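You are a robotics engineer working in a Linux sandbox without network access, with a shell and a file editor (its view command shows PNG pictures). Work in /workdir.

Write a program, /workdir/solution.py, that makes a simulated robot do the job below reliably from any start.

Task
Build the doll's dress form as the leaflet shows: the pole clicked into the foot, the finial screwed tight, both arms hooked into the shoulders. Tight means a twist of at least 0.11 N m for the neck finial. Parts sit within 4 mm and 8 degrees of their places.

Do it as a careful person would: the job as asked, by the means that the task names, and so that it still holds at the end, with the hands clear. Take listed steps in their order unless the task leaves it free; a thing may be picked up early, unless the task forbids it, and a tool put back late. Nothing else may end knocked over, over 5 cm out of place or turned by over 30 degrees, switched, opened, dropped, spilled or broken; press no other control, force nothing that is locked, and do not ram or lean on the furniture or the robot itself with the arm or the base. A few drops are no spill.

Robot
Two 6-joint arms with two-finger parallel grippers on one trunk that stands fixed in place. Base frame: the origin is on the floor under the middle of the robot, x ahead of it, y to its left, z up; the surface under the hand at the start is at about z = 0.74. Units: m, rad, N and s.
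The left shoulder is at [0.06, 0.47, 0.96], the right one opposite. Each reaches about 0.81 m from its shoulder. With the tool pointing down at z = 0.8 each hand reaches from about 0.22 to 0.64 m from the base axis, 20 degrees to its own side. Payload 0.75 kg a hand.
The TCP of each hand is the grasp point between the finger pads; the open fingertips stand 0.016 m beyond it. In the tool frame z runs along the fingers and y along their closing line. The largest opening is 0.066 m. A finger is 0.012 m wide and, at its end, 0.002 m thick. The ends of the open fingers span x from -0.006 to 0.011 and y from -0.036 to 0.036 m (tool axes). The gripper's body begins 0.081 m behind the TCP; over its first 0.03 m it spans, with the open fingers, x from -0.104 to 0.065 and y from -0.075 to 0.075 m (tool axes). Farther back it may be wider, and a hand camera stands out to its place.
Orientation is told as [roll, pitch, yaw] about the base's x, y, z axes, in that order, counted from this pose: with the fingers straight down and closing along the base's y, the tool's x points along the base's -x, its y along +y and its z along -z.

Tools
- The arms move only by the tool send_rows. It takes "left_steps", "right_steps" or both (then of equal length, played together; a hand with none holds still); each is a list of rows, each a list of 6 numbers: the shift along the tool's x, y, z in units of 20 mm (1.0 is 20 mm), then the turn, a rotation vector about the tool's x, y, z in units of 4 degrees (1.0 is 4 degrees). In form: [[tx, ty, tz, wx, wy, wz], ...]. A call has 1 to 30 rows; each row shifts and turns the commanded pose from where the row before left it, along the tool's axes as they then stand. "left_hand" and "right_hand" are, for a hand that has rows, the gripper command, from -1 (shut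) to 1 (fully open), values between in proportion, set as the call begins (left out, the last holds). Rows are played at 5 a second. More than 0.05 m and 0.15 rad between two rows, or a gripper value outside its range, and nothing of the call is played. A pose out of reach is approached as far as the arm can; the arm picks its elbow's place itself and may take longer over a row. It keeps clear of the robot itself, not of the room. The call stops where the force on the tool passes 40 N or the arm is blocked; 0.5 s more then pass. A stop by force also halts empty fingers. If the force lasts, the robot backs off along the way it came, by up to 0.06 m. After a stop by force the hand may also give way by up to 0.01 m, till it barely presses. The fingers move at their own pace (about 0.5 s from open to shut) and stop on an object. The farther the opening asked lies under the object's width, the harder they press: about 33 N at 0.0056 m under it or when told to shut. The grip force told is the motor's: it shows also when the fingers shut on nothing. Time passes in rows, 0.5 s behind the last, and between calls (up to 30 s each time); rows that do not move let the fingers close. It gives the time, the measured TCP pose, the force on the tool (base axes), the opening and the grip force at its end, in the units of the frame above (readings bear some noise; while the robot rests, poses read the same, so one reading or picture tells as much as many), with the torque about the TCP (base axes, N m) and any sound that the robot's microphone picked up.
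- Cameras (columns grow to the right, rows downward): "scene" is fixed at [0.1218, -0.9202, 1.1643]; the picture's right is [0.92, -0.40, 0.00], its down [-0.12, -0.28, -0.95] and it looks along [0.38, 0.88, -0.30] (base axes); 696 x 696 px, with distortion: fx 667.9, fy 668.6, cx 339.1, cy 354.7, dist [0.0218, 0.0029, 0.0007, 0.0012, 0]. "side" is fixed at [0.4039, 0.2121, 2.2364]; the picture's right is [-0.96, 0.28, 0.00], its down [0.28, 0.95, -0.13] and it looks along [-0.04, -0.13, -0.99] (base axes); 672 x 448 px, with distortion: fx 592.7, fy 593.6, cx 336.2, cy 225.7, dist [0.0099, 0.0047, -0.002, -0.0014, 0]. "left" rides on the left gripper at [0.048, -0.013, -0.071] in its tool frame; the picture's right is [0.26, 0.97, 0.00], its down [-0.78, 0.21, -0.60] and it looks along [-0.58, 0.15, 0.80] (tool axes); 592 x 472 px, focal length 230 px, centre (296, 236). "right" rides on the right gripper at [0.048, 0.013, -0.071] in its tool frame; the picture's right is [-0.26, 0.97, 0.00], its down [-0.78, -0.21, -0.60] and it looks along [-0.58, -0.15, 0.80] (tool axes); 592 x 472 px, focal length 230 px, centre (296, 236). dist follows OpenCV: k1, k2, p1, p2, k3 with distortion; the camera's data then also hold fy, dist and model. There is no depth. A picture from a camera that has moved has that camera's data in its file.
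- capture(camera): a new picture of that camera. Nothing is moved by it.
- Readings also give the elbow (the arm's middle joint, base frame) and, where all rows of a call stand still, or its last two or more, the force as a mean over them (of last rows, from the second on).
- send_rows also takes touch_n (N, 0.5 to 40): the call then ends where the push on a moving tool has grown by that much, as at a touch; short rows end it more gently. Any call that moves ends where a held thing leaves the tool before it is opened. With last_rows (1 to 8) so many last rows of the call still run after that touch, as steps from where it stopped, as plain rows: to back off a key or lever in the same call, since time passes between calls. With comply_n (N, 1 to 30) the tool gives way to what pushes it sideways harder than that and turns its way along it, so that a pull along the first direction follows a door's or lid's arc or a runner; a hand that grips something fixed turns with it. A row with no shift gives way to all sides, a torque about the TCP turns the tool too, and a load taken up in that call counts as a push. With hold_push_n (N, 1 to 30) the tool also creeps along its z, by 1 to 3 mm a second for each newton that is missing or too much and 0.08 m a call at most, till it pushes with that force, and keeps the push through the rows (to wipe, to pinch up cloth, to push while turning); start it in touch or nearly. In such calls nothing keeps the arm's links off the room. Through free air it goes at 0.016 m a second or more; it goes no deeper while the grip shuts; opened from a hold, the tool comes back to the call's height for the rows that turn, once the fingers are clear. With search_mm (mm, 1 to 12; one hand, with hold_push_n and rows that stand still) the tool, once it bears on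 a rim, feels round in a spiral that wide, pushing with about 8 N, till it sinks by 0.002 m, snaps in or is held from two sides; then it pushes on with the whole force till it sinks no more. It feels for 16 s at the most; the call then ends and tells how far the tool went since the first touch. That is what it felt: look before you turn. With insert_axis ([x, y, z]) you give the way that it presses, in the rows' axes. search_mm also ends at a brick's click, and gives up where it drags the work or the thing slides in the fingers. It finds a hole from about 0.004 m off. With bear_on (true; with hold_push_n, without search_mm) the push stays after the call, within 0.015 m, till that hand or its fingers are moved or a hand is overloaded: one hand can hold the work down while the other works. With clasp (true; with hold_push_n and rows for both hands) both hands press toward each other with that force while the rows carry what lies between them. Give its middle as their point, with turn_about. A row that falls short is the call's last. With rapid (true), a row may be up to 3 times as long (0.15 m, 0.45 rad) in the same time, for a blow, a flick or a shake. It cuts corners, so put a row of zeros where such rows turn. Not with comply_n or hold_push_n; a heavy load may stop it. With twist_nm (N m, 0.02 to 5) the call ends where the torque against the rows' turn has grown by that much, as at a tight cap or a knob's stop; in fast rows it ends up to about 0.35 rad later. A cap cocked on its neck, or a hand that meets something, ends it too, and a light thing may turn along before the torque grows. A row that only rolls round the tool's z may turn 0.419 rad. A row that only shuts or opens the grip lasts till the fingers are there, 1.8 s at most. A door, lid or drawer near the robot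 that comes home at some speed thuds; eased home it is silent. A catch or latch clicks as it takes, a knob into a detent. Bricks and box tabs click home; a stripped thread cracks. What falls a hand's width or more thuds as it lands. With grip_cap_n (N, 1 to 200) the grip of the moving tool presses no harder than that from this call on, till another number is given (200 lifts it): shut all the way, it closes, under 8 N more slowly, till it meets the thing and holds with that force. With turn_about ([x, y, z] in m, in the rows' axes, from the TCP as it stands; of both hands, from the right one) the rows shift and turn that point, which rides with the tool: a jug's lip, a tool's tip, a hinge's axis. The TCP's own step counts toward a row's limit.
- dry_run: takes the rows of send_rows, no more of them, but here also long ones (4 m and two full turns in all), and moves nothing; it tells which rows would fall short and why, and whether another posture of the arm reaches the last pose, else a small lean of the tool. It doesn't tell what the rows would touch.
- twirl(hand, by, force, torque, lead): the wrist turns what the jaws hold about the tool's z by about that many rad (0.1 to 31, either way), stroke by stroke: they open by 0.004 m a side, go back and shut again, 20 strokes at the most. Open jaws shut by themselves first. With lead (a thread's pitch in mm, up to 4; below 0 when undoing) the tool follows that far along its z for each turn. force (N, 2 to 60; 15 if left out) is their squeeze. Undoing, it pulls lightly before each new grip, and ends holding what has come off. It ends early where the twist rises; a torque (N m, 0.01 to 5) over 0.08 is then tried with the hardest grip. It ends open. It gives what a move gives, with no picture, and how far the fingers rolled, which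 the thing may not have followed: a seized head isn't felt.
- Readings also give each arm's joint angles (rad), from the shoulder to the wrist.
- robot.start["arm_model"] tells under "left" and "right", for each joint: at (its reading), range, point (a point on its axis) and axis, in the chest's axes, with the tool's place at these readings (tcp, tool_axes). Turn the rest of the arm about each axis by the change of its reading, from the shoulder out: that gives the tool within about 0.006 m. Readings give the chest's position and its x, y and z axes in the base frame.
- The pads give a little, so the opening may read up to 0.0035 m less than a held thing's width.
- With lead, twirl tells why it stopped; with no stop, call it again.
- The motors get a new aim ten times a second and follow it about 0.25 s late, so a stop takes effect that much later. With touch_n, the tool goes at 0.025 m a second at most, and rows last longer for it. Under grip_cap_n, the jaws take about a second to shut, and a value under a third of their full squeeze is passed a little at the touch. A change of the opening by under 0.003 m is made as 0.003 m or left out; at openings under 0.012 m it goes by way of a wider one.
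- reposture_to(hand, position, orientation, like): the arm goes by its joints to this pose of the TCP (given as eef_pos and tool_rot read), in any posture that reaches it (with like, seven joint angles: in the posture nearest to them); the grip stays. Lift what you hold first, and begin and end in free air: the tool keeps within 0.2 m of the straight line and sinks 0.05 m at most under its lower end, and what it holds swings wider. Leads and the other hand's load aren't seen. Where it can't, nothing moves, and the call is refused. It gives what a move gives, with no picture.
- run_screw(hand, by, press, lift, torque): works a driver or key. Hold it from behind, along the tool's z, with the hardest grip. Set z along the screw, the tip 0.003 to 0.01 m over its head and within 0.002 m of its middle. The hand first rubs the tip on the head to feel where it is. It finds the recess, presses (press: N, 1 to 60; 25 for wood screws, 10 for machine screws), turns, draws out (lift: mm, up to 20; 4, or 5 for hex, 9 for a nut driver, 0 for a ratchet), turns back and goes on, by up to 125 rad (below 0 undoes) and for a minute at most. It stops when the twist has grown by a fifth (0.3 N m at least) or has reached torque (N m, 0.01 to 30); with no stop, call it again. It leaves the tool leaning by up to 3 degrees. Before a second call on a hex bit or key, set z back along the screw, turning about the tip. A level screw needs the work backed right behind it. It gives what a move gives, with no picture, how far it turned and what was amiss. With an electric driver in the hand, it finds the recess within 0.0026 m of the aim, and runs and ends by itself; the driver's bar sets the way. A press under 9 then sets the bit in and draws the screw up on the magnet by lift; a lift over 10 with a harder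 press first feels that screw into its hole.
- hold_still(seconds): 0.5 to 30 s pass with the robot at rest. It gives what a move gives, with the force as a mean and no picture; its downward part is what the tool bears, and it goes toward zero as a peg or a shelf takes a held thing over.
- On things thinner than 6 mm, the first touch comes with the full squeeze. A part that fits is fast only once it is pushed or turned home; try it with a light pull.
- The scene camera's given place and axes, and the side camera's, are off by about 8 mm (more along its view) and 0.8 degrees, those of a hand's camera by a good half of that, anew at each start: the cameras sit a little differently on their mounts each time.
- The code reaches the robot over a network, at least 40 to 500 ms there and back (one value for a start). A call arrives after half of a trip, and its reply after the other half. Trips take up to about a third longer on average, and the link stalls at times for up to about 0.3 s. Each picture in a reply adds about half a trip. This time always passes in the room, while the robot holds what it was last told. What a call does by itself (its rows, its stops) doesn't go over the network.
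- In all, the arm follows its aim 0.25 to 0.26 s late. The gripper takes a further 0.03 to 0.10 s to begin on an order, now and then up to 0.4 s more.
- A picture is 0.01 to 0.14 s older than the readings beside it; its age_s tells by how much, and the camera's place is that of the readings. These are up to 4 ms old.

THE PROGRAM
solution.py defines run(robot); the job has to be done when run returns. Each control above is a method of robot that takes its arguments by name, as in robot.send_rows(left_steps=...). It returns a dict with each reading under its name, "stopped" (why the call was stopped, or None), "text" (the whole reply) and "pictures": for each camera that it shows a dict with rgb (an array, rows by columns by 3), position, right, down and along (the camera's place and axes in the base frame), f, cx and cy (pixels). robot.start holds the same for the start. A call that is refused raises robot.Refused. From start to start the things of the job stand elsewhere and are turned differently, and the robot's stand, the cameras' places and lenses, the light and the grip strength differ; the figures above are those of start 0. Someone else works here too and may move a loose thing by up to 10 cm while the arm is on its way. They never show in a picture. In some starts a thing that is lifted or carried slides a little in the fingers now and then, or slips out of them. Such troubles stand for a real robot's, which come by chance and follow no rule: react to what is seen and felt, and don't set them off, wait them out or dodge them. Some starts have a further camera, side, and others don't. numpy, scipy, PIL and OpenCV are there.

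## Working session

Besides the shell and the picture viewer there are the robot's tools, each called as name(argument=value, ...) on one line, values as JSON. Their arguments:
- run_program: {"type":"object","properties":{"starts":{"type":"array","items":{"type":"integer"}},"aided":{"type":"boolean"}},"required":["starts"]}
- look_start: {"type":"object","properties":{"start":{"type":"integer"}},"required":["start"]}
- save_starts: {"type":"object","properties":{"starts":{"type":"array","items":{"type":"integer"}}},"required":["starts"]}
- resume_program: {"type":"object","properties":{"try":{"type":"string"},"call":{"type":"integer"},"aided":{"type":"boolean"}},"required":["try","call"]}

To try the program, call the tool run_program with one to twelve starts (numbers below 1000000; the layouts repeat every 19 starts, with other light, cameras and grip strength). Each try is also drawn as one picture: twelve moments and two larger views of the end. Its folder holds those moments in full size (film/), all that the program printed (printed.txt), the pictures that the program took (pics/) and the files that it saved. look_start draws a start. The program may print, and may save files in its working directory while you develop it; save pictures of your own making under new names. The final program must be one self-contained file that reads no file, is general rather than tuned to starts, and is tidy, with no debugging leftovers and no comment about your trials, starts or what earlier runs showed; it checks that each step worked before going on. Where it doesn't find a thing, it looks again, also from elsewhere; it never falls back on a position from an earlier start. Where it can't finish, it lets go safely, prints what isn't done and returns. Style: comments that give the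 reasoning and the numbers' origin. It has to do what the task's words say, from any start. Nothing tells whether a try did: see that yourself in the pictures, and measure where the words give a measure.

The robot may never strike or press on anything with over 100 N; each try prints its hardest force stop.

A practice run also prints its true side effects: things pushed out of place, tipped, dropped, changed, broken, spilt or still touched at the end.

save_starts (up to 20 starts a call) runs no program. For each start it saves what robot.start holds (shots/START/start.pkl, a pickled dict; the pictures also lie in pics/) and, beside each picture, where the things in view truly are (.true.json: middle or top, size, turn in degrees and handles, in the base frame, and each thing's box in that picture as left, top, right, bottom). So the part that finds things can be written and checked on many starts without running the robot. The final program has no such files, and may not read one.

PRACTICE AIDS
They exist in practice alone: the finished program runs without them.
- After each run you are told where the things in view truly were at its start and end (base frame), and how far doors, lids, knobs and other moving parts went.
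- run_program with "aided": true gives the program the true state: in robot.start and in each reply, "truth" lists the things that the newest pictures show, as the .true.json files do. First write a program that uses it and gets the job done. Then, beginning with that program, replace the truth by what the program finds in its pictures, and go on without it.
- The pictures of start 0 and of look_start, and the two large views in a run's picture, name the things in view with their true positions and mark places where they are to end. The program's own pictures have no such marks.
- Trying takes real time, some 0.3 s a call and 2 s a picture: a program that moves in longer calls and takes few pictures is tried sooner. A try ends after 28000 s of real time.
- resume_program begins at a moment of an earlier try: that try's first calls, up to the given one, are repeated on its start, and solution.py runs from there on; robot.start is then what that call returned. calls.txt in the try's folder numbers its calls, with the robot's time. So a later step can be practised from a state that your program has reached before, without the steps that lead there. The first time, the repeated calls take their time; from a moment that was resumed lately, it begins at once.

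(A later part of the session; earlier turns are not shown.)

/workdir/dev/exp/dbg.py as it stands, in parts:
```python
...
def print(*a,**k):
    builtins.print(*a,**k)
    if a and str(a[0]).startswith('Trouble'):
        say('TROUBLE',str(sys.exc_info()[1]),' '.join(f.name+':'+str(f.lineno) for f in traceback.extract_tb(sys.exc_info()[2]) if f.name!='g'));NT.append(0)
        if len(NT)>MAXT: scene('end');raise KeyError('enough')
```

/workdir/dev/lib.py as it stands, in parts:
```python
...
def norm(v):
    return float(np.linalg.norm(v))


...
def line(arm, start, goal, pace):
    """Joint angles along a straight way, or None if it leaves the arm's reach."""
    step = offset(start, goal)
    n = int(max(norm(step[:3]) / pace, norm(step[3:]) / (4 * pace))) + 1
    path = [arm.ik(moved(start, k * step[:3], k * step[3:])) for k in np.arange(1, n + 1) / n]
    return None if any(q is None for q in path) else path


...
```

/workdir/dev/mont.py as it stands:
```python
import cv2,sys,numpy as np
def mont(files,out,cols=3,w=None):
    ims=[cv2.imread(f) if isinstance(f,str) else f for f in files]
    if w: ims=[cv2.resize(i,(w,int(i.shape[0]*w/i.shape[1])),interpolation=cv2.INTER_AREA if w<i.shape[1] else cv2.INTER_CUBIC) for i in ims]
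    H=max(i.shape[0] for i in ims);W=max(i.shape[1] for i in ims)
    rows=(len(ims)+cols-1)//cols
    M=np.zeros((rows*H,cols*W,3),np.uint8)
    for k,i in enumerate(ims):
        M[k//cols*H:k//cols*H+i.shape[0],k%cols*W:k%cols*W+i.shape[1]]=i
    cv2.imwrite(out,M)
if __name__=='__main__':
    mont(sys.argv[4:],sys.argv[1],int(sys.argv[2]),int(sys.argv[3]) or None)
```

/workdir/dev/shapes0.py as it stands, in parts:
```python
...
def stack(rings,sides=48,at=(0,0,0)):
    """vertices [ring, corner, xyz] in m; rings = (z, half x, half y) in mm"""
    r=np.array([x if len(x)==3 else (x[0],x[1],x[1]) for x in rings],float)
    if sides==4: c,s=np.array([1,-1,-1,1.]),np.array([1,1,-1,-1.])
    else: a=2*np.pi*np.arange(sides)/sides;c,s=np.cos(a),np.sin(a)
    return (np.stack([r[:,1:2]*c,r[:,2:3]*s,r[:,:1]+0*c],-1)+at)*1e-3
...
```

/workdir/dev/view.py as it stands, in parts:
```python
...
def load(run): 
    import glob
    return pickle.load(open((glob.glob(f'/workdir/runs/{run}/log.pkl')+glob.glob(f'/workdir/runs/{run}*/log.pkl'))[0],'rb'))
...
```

View /workdir/pics/v.png

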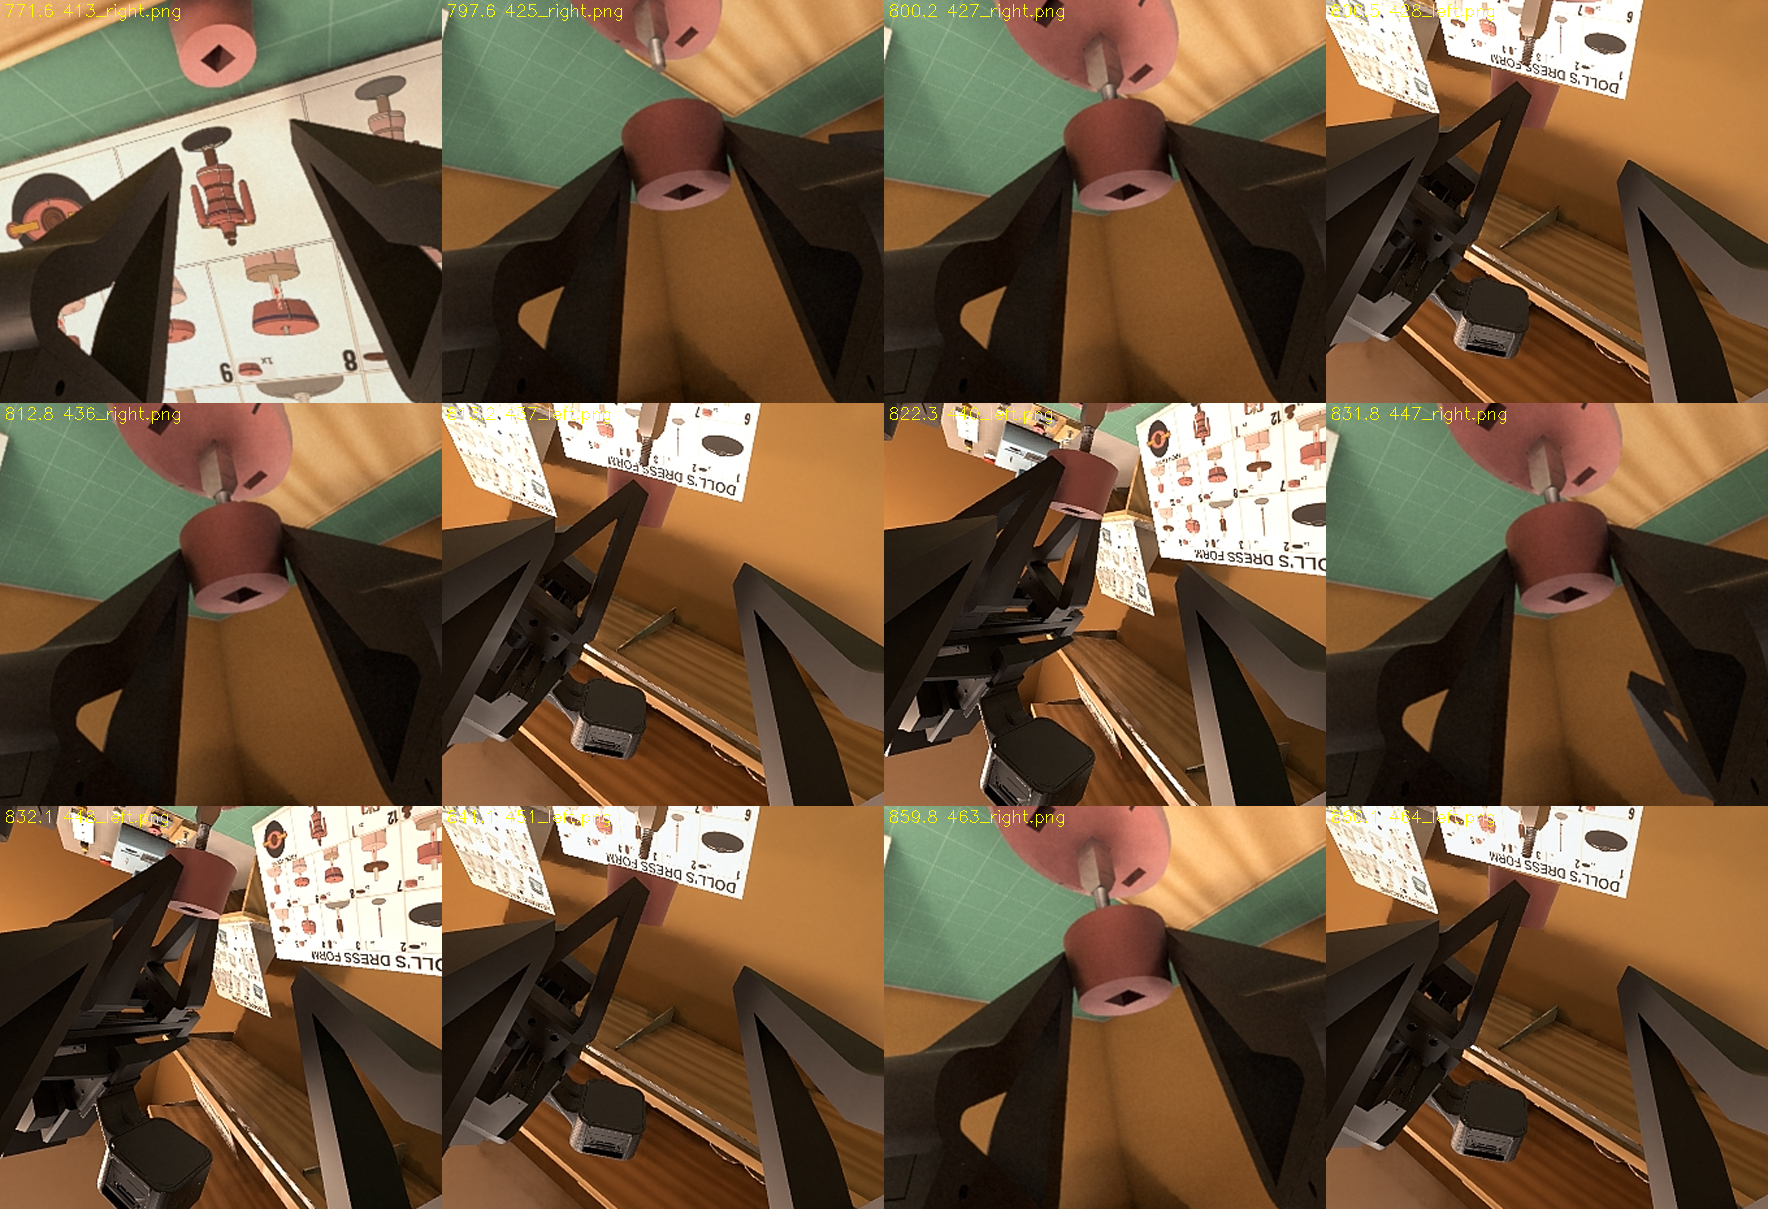

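```bash
cd /workdir/runs/060_start143; cat pics/425_right.json | head -c 700; echo; python3 - <<'EOF'
import glob,cv2,numpy as np,sys,json
sys.path.insert(0,'/workdir/dev')
from mont import mont
caps=[l.split() for l in open('calls.txt') if 'capture' in l]
files=[f for f in sorted(glob.glob('pics/*.png'),key=lambda f:int(f.split('/')[-1].split('_')[0])) if '/000_' not in f]
sel=[(c,f) for c,f in zip(caps,files) if 760<float(c[1])<2150 and 'right' in f]
print([(c[1],f[5:-10]) for c,f in sel])
def top(f,z_drop,px,span=0.04):
    d=json.load(open(f[:-3]+'json'));R=np.c_[d['right'],d['down'],d['along']];fo=d['f']
    ray=R@np.r_[(px[0]-d['cx'])/fo,(px[1]-d['cy'])/fo,1];ray/=np.linalg.norm(ray);c=ray*z_drop
    g=np.linspace(span,-span,400);P=np.stack([c[0]+g[:,None]+0*g,c[1]+g[None]+0*g[:,None],c[2]+0*g[:,None]*g],-1)@R
    return cv2.remap(cv2.imread(f),(P[...,0]/P[...,2]*fo+d['cx']).astype('f4'),(P[...,1]/P[...,2]*fo+d['cy']).astype('f4'),cv2.INTER_CUBIC)
ims=[]
for n,px,dist,span in ((413,(298,135),.16,.03),(425,(315,238),.085,.02),(447,(316,237),.085,.02),(463,(314,238),.085,.02),(427,(300,130),.14,.05),(447,(302,130),.14,.05)):
    im=top(f'pics/{n}_right.png',dist,px,span)
    for k in range(0,400,50): cv2.line(im,(k,0),(k,399),(0,200,200),1);cv2.line(im,(0,k),(399,k),(0,200,200),1)
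    ims.append(im)
mont(ims,'/workdir/pics/v.png',3)
EOF
```

```text
{"position": [0.2854, 0.0233, 1.0926], "right": [-0.698, 0.7072, 0.1131], "down": [0.3588, 0.2087, 0.9098], "along": [0.6198, 0.6756, -0.3994], "f": 229.8, "cx": 296.0, "cy": 236.0, "age_s": 0.035}
[('764.8', '411'), ('771.6', '413'), ('797.6', '425'), ('800.2', '427'), ('812.8', '436'), ('831.8', '447'), ('859.8', '463'), ('887.7', '480'), ('909.1', '492'), ('934.2', '507'), ('960.6', '520'), ('986.2', '532'), ('996.0', '535'), ('999.1', '537'), ('1002.4', '539'), ('1008.2', '541'), ('1032.2', '553'), ('1034.6', '555'), ('1051.8', '567'), ('1070.2', '577'), ('1098.8', '594'), ('1124.6', '609'), ('1143.0', '620'), ('1171.8', '636'), ('1202.3', '653'), ('1228.7', '664'), ('1238.4', '667'), ('1241.6', '669'), ('1244.8', '671'), ('1250.6', '673'), ('1283.6', '691'), ('1285.9', '693'), ('1303.1', '705'), ('1329.4', '721'), ('1356.0', '736'), ('1382.3', '751'), ('1408.6', '767'), ('1437.1', '783'), ('1467.9', '799'), ('1493.9', '811'), ('1503.5', '814'), ('1506.6', '816'), ('1509.7', '818'), ('1515.7', '820'), ('1533.4', '827'), ('1536.0', '829'), ('1552.9', '842'), ('1579.0', '857'), ('1599.7', '868'), ('1625.5', '883'), ('1651.2', '899'), ('1680.2', '915'), ('1711.1', '931'), ('1737.7', '943'), ('1747.4', '946'), ('1750.5', '948'), ('1753.6', '950'), ('1759.6', '952'), ('1792.8', '969'), ('1795.1', '971'), ('1814.5', '985'), ('1842.8', '1001'), ('1871.0', '1017'), ('1899.2', '1033'), ('1922.9', '1048'), ('1952.8', '1066'), ('1958.1', '1068'), ('1997.6', '1087'), ('2000.1', '1089'), ('2017.5', '1102'), ('2041.8', '1116'), ('2066.3', '1130'), ('2081.6', '1139')]
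```

View /workdir/pics/v.png

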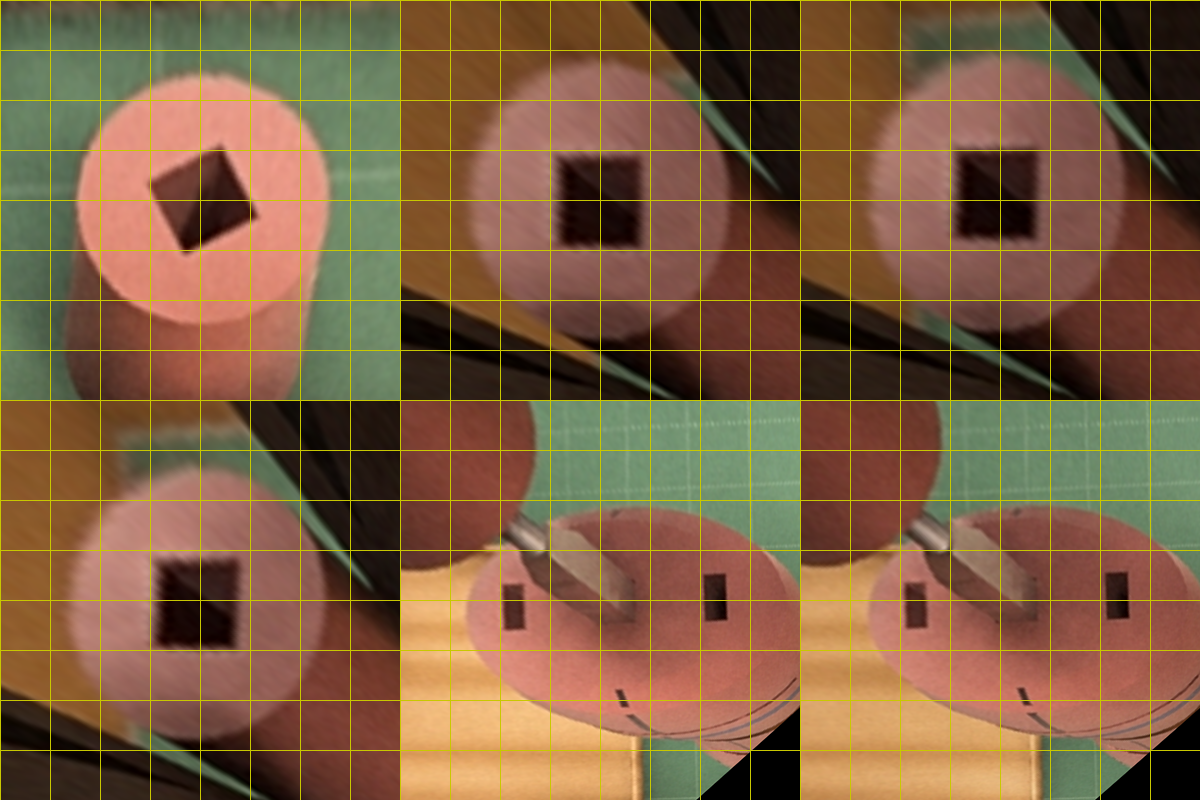

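```bash
cmp /workdir/solution.py /workdir/dev/sol_060.py && echo same
```

```text
same
```

run_program(starts=[146,147,148,149,150,151])

```text
start 146: the program ran to its end; ended at 1752 s after 869 calls; force stops 0; side effects: none; picture: runs/061_start146/film.png
truly, at the start (base frame, m): dress form foot middle [0.53, 0.06, 0.754], turned -90.0 degrees; pole sleeve middle [0.639, -0.388, 0.765], turned 135.0 degrees; hip block middle [0.4, 0.245, 0.768], turned -90.0 degrees; waist disc middle [0.444, 0.385, 0.749], turned -98.0 degrees; waist block middle [0.5, 0.245, 0.759], turned -90.0 degrees; waist disc middle [0.521, 0.408, 0.749], turned 89.0 degrees; chest block middle [0.6, 0.245, 0.763], turned -90.0 degrees; shoulder block middle [0.601, 0.396, 0.755], turned -93.0 degrees; neck block middle [0.618, -0.223, 0.757], turned 88.0 degrees; padded arm middle [0.465, -0.173, 0.753], turned -90.0 degrees; padded arm middle [0.465, -0.258, 0.753], turned -90.0 degrees; square pole middle [0.502, -0.09, 0.762], turned -90.0 degrees; neck finial middle [0.6, -0.15, 0.761], turned -90.0 degrees; form block tray middle [0.5, 0.31, 0.746], turned -90.0 degrees; form fittings tray middle [0.5, -0.19, 0.748], turned -90.0 degrees
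truly, at the end (base frame, m): dress form foot middle [0.348, 0.083, 0.754], turned 3.0 degrees; pole sleeve middle [0.348, 0.083, 0.797], turned -84.0 degrees; hip block middle [0.348, 0.083, 0.844], turned 2.0 degrees; waist disc middle [0.348, 0.083, 0.872], turned 3.0 degrees; waist block middle [0.348, 0.083, 0.89], turned 2.0 degrees; waist disc middle [0.348, 0.083, 0.909], turned -178.0 degrees; chest block middle [0.348, 0.083, 0.931], turned 1.0 degrees; shoulder block middle [0.348, 0.083, 0.959], turned 1.0 degrees; neck block middle [0.348, 0.083, 0.981], turned -178.0 degrees; padded arm middle [0.303, 0.083, 0.914], turned -179.0 degrees; padded arm middle [0.393, 0.084, 0.914], turned 1.0 degrees; square pole middle [0.348, 0.083, 0.878], turned 95.0 degrees; neck finial middle [0.348, 0.083, 1.009], turned -112.0 degrees; form block tray middle [0.5, 0.31, 0.746], turned -90.0 degrees; form fittings tray middle [0.5, -0.19, 0.748], turned -90.0 degrees; bobbin case middle [0.45, -0.57, 0.747], turned -90.0 degrees
Trouble: the hip slipped out of the fingers.
Trouble: the hip slipped out of the fingers.
Trouble: the waist does not go in.
Trouble: the waist does not go in.

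start 147: the program ran to its end; ended at 1077 s after 556 calls; force stops 0; side effects: none; picture: runs/061_start147/film.png
truly, at the start (base frame, m): dress form foot middle [0.43, 0.01, 0.754], turned -90.0 degrees; pole sleeve middle [0.546, -0.41, 0.765], turned -170.0 degrees; hip block middle [0.298, 0.2, 0.768], turned -88.0 degrees; waist disc middle [0.31, 0.348, 0.749], turned 58.0 degrees; waist block middle [0.398, 0.203, 0.759], turned -88.0 degrees; waist disc middle [0.406, 0.322, 0.749], turned 45.0 degrees; chest block middle [0.498, 0.206, 0.763], turned -88.0 degrees; shoulder block middle [0.494, 0.341, 0.755], turned -88.0 degrees; neck block middle [0.597, -0.336, 0.752], turned 90.0 degrees; padded arm middle [0.365, -0.222, 0.753], turned -90.0 degrees; padded arm middle [0.365, -0.307, 0.753], turned -90.0 degrees; square pole middle [0.402, -0.14, 0.762], turned -90.0 degrees; neck finial middle [0.5, -0.2, 0.761], turned -90.0 degrees; form block tray middle [0.396, 0.268, 0.746], turned -88.0 degrees; form fittings tray middle [0.4, -0.24, 0.748], turned -90.0 degrees
truly, at the end (base frame, m): dress form foot middle [0.336, 0.064, 0.754], turned 3.0 degrees; pole sleeve middle [0.336, 0.064, 0.797], turned 4.0 degrees; hip block middle [0.335, 0.064, 0.844], turned 1.0 degrees; waist disc middle [0.335, 0.064, 0.872], turned -178.0 degrees; waist block middle [0.335, 0.064, 0.89], turned 2.0 degrees; waist disc middle [0.336, 0.064, 0.909], turned -179.0 degrees; chest block middle [0.336, 0.064, 0.931], turned 1.0 degrees; shoulder block middle [0.336, 0.064, 0.959], turned 1.0 degrees; neck block middle [0.336, 0.064, 0.981], turned -90.0 degrees; padded arm middle [0.38, 0.065, 0.914], turned 1.0 degrees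; padded arm middle [0.291, 0.065, 0.914], turned -179.0 degrees; square pole middle [0.336, 0.064, 0.878], turned 3.0 degrees; neck finial middle [0.336, 0.064, 1.009], turned -112.0 degrees; form block tray middle [0.396, 0.268, 0.746], turned -88.0 degrees; form fittings tray middle [0.4, -0.24, 0.748], turned -90.0 degrees; bobbin case middle [0.35, -0.62, 0.747], turned -90.0 degrees
Trouble: the lower disc was missed.

start 148: the program ran to its end; ended at 983 s after 547 calls; force stops 0; side effects: none; picture: runs/061_start148/film.png
truly, at the start (base frame, m): dress form foot middle [0.53, 0.01, 0.754], turned -90.0 degrees; pole sleeve middle [0.635, -0.325, 0.77], turned -120.0 degrees; hip block middle [0.4, 0.195, 0.768], turned -90.0 degrees; waist disc middle [0.478, 0.338, 0.749], turned -34.0 degrees; waist block middle [0.5, 0.195, 0.759], turned -90.0 degrees; waist disc middle [0.54, 0.431, 0.744], turned -159.0 degrees; chest block middle [0.6, 0.195, 0.763], turned -90.0 degrees; shoulder block middle [0.6, 0.33, 0.755], turned -90.0 degrees; neck block middle [0.6, -0.26, 0.757], turned -90.0 degrees; padded arm middle [0.465, -0.223, 0.753], turned -90.0 degrees; padded arm middle [0.465, -0.308, 0.753], turned -90.0 degrees; square pole middle [0.502, -0.14, 0.762], turned -90.0 degrees; neck finial middle [0.6, -0.2, 0.761], turned -90.0 degrees; form block tray middle [0.5, 0.26, 0.746], turned -90.0 degrees; form fittings tray middle [0.5, -0.24, 0.748], turned -90.0 degrees
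truly, at the end (base frame, m): dress form foot middle [0.359, 0.051, 0.754], turned 5.0 degrees; pole sleeve middle [0.358, 0.051, 0.797], turned 1.0 degrees; hip block middle [0.358, 0.051, 0.844], turned 2.0 degrees; waist disc middle [0.359, 0.051, 0.872], turned 1.0 degrees; waist block middle [0.359, 0.051, 0.89], turned 0.0 degrees; waist disc middle [0.359, 0.051, 0.909], turned -180.0 degrees; chest block middle [0.359, 0.051, 0.931], turned 2.0 degrees; shoulder block middle [0.359, 0.051, 0.959], turned 1.0 degrees; neck block middle [0.358, 0.051, 0.981], turned 0.0 degrees; padded arm middle [0.404, 0.052, 0.914], turned 1.0 degrees; padded arm middle [0.314, 0.05, 0.914], turned -179.0 degrees; square pole middle [0.359, 0.051, 0.878], turned 4.0 degrees; neck finial middle [0.359, 0.051, 1.009], turned -102.0 degrees; form block tray middle [0.5, 0.26, 0.746], turned -90.0 degrees; form fittings tray middle [0.5, -0.24, 0.748], turned -90.0 degrees; bobbin case middle [0.45, -0.62, 0.747], turned -90.0 degrees

start 149: the program ran to its end; ended at 1182 s after 545 calls; force stops 0; side effects: none; picture: runs/061_start149/film.png
truly, at the start (base frame, m): dress form foot middle [0.43, 0.01, 0.754], turned -90.0 degrees; pole sleeve middle [0.574, -0.283, 0.765], turned 157.0 degrees; hip block middle [0.3, 0.195, 0.768], turned -90.0 degrees; waist disc middle [0.371, 0.337, 0.749], turned -21.0 degrees; waist block middle [0.4, 0.195, 0.759], turned -90.0 degrees; waist disc middle [0.415, 0.432, 0.744], turned -36.0 degrees; chest block middle [0.5, 0.195, 0.763], turned -90.0 degrees; shoulder block middle [0.5, 0.33, 0.755], turned -90.0 degrees; neck block middle [0.5, -0.26, 0.757], turned -90.0 degrees; padded arm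 middle [0.365, -0.223, 0.753], turned -90.0 degrees; padded arm middle [0.365, -0.308, 0.753], turned -90.0 degrees; square pole middle [0.402, -0.14, 0.762], turned -90.0 degrees; neck finial middle [0.5, -0.2, 0.761], turned -90.0 degrees; form block tray middle [0.4, 0.26, 0.746], turned -90.0 degrees; form fittings tray middle [0.4, -0.24, 0.748], turned -90.0 degrees
truly, at the end (base frame, m): dress form foot middle [0.335, 0.059, 0.754], turned 4.0 degrees; pole sleeve middle [0.334, 0.059, 0.797], turned -88.0 degrees; hip block middle [0.334, 0.058, 0.844], turned 2.0 degrees; waist disc middle [0.334, 0.059, 0.872], turned -180.0 degrees; waist block middle [0.335, 0.058, 0.89], turned 2.0 degrees; waist disc middle [0.335, 0.058, 0.909], turned 2.0 degrees; chest block middle [0.335, 0.058, 0.931], turned 2.0 degrees; shoulder block middle [0.335, 0.058, 0.959], turned 1.0 degrees; neck block middle [0.335, 0.058, 0.981], turned 0.0 degrees; padded arm middle [0.379, 0.059, 0.914], turned 1.0 degrees; padded arm middle [0.29, 0.059, 0.914], turned -179.0 degrees; square pole middle [0.335, 0.059, 0.878], turned 3.0 degrees; neck finial middle [0.335, 0.059, 1.009], turned -167.0 degrees; form block tray middle [0.4, 0.261, 0.746], turned -90.0 degrees; form fittings tray middle [0.4, -0.24, 0.748], turned -90.0 degrees; bobbin case middle [0.35, -0.62, 0.747], turned -90.0 degrees
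Trouble: the shoulder has moved.

start 150: the program ran to its end; ended at 1134 s after 577 calls; force stops 0; side effects: none; picture: runs/061_start150/film.png
truly, at the start (base frame, m): dress form foot middle [0.43, 0.01, 0.754], turned -90.0 degrees; pole sleeve middle [0.535, -0.34, 0.77], turned -74.0 degrees; hip block middle [0.3, 0.195, 0.768], turned -90.0 degrees; waist disc middle [0.313, 0.328, 0.749], turned -36.0 degrees; waist block middle [0.4, 0.195, 0.759], turned -90.0 degrees; waist disc middle [0.4, 0.33, 0.749], turned -90.0 degrees; chest block middle [0.5, 0.195, 0.763], turned -90.0 degrees; shoulder block middle [0.5, 0.33, 0.755], turned -90.0 degrees; neck block middle [0.498, -0.468, 0.752], turned -77.0 degrees; padded arm middle [0.365, -0.223, 0.753], turned -90.0 degrees; padded arm middle [0.365, -0.308, 0.753], turned -90.0 degrees; square pole middle [0.402, -0.14, 0.762], turned -90.0 degrees; neck finial middle [0.5, -0.2, 0.761], turned -90.0 degrees; form block tray middle [0.4, 0.26, 0.746], turned -90.0 degrees; form fittings tray middle [0.4, -0.24, 0.748], turned -90.0 degrees; leaflet middle [0.7, -0.248, 0.873], turned -89.0 degrees
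truly, at the end (base frame, m): dress form foot middle [0.334, 0.06, 0.754], turned 6.0 degrees; pole sleeve middle [0.334, 0.061, 0.797], turned 93.0 degrees; hip block middle [0.334, 0.061, 0.844], turned 2.0 degrees; waist disc middle [0.334, 0.061, 0.909], turned 2.0 degrees; waist block middle [0.334, 0.06, 0.89], turned 2.0 degrees; waist disc middle [0.334, 0.061, 0.872], turned 2.0 degrees; chest block middle [0.334, 0.06, 0.931], turned 3.0 degrees; shoulder block middle [0.334, 0.06, 0.959], turned 2.0 degrees; neck block middle [0.334, 0.06, 0.981], turned 91.0 degrees; padded arm middle [0.379, 0.061, 0.914], turned 2.0 degrees; padded arm middle [0.29, 0.059, 0.914], turned -178.0 degrees; square pole middle [0.334, 0.06, 0.878], turned 5.0 degrees; neck finial middle [0.334, 0.06, 1.009], turned -131.0 degrees; form block tray middle [0.402, 0.268, 0.746], turned -91.0 degrees; form fittings tray middle [0.4, -0.24, 0.748], turned -90.0 degrees; leaflet middle [0.7, -0.248, 0.873], turned -89.0 degrees

start 151: the program ran to its end; ended at 939 s after 546 calls; force stops 0; side effects: none; picture: runs/061_start151/film.png
truly, at the start (base frame, m): dress form foot middle [0.43, 0.06, 0.754], turned -90.0 degrees; pole sleeve middle [0.588, -0.205, 0.765], turned -163.0 degrees; hip block middle [0.3, 0.245, 0.768], turned -90.0 degrees; waist disc middle [0.3, 0.38, 0.749], turned -90.0 degrees; waist block middle [0.4, 0.245, 0.759], turned -90.0 degrees; waist disc middle [0.376, 0.409, 0.749], turned 51.0 degrees; chest block middle [0.5, 0.245, 0.763], turned -90.0 degrees; shoulder block middle [0.5, 0.38, 0.755], turned -90.0 degrees; neck block middle [0.52, -0.228, 0.757], turned 10.0 degrees; padded arm middle [0.365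, -0.173, 0.753], turned -90.0 degrees; padded arm middle [0.365, -0.258, 0.753], turned -90.0 degrees; square pole middle [0.402, -0.09, 0.762], turned -90.0 degrees; neck finial middle [0.5, -0.15, 0.761], turned -90.0 degrees; form fittings tray middle [0.4, -0.19, 0.748], turned -90.0 degrees; form block tray middle [0.4, 0.31, 0.746], turned -90.0 degrees
truly, at the end (base frame, m): dress form foot middle [0.333, 0.08, 0.754], turned 1.0 degrees; pole sleeve middle [0.333, 0.08, 0.797], turned 0.0 degrees; hip block middle [0.333, 0.08, 0.844], turned 0.0 degrees; waist disc middle [0.333, 0.08, 0.872], turned 0.0 degrees; waist block middle [0.332, 0.08, 0.89], turned 1.0 degrees; waist disc middle [0.333, 0.08, 0.909], turned -180.0 degrees; chest block middle [0.333, 0.08, 0.931], turned 1.0 degrees; shoulder block middle [0.333, 0.08, 0.959], turned 0.0 degrees; neck block middle [0.333, 0.08, 0.981], turned 179.0 degrees; padded arm middle [0.288, 0.082, 0.914], turned -180.0 degrees; padded arm middle [0.377, 0.08, 0.914], turned 0.0 degrees; square pole middle [0.333, 0.08, 0.878], turned 91.0 degrees; neck finial middle [0.333, 0.08, 1.009], turned -94.0 degrees; form block tray middle [0.4, 0.31, 0.746], turned -90.0 degrees; form fittings tray middle [0.4, -0.19, 0.748], turned -90.0 degrees; bobbin case middle [0.35, -0.57, 0.747], turned -90.0 degrees
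```

```bash
cd /workdir/runs; python3 - <<'EOF'
import glob,cv2,sys
sys.path.insert(0,'/workdir/dev')
from mont import mont
ims=[]
for d in sorted(glob.glob('06[01]_start*')):
    im=cv2.imread(d+'/film.png')[400:600,1020:1220];im=cv2.resize(im,None,fx=1.8,fy=1.8,interpolation=cv2.INTER_CUBIC)
    cv2.putText(im,d[-3:],(4,350),0,0.7,(0,255,255),2);ims.append(im)
mont(ims,'/workdir/pics/v.png',5)
EOF
grep -l -E "Not done|Giving up" 06[01]_start*/printed.txt; cmp /workdir/solution.py 061_start151/solution.py && cmp /workdir/solution.py 060_start142/solution.py && echo unchanged; grep -n -i -E "open\(|pickle|truth|start [0-9]|trial|debug" /workdir/solution.py
```

```text
unchanged
```

View /workdir/pics/v.png

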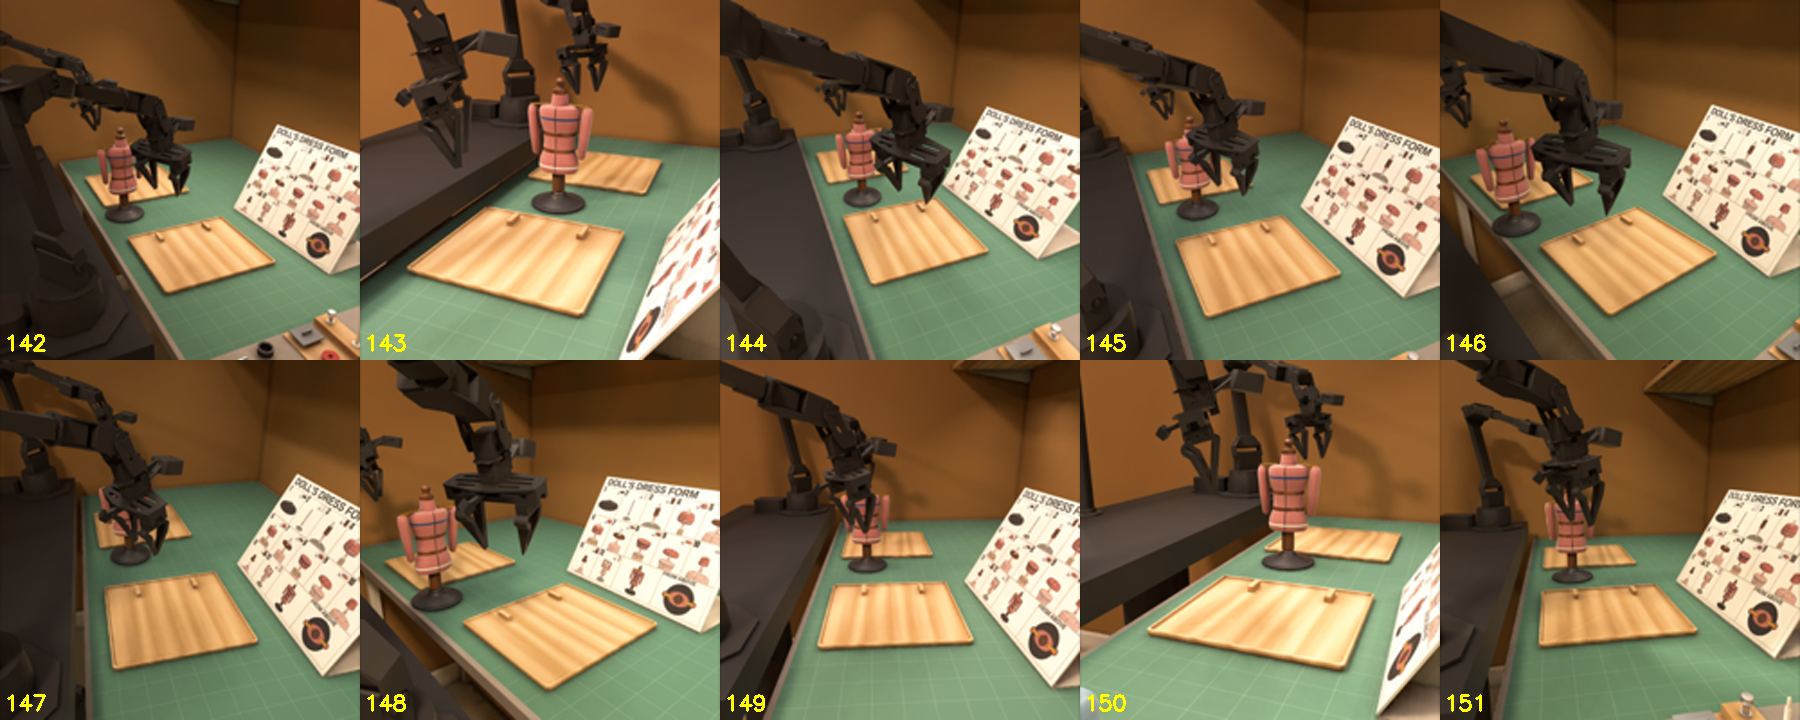

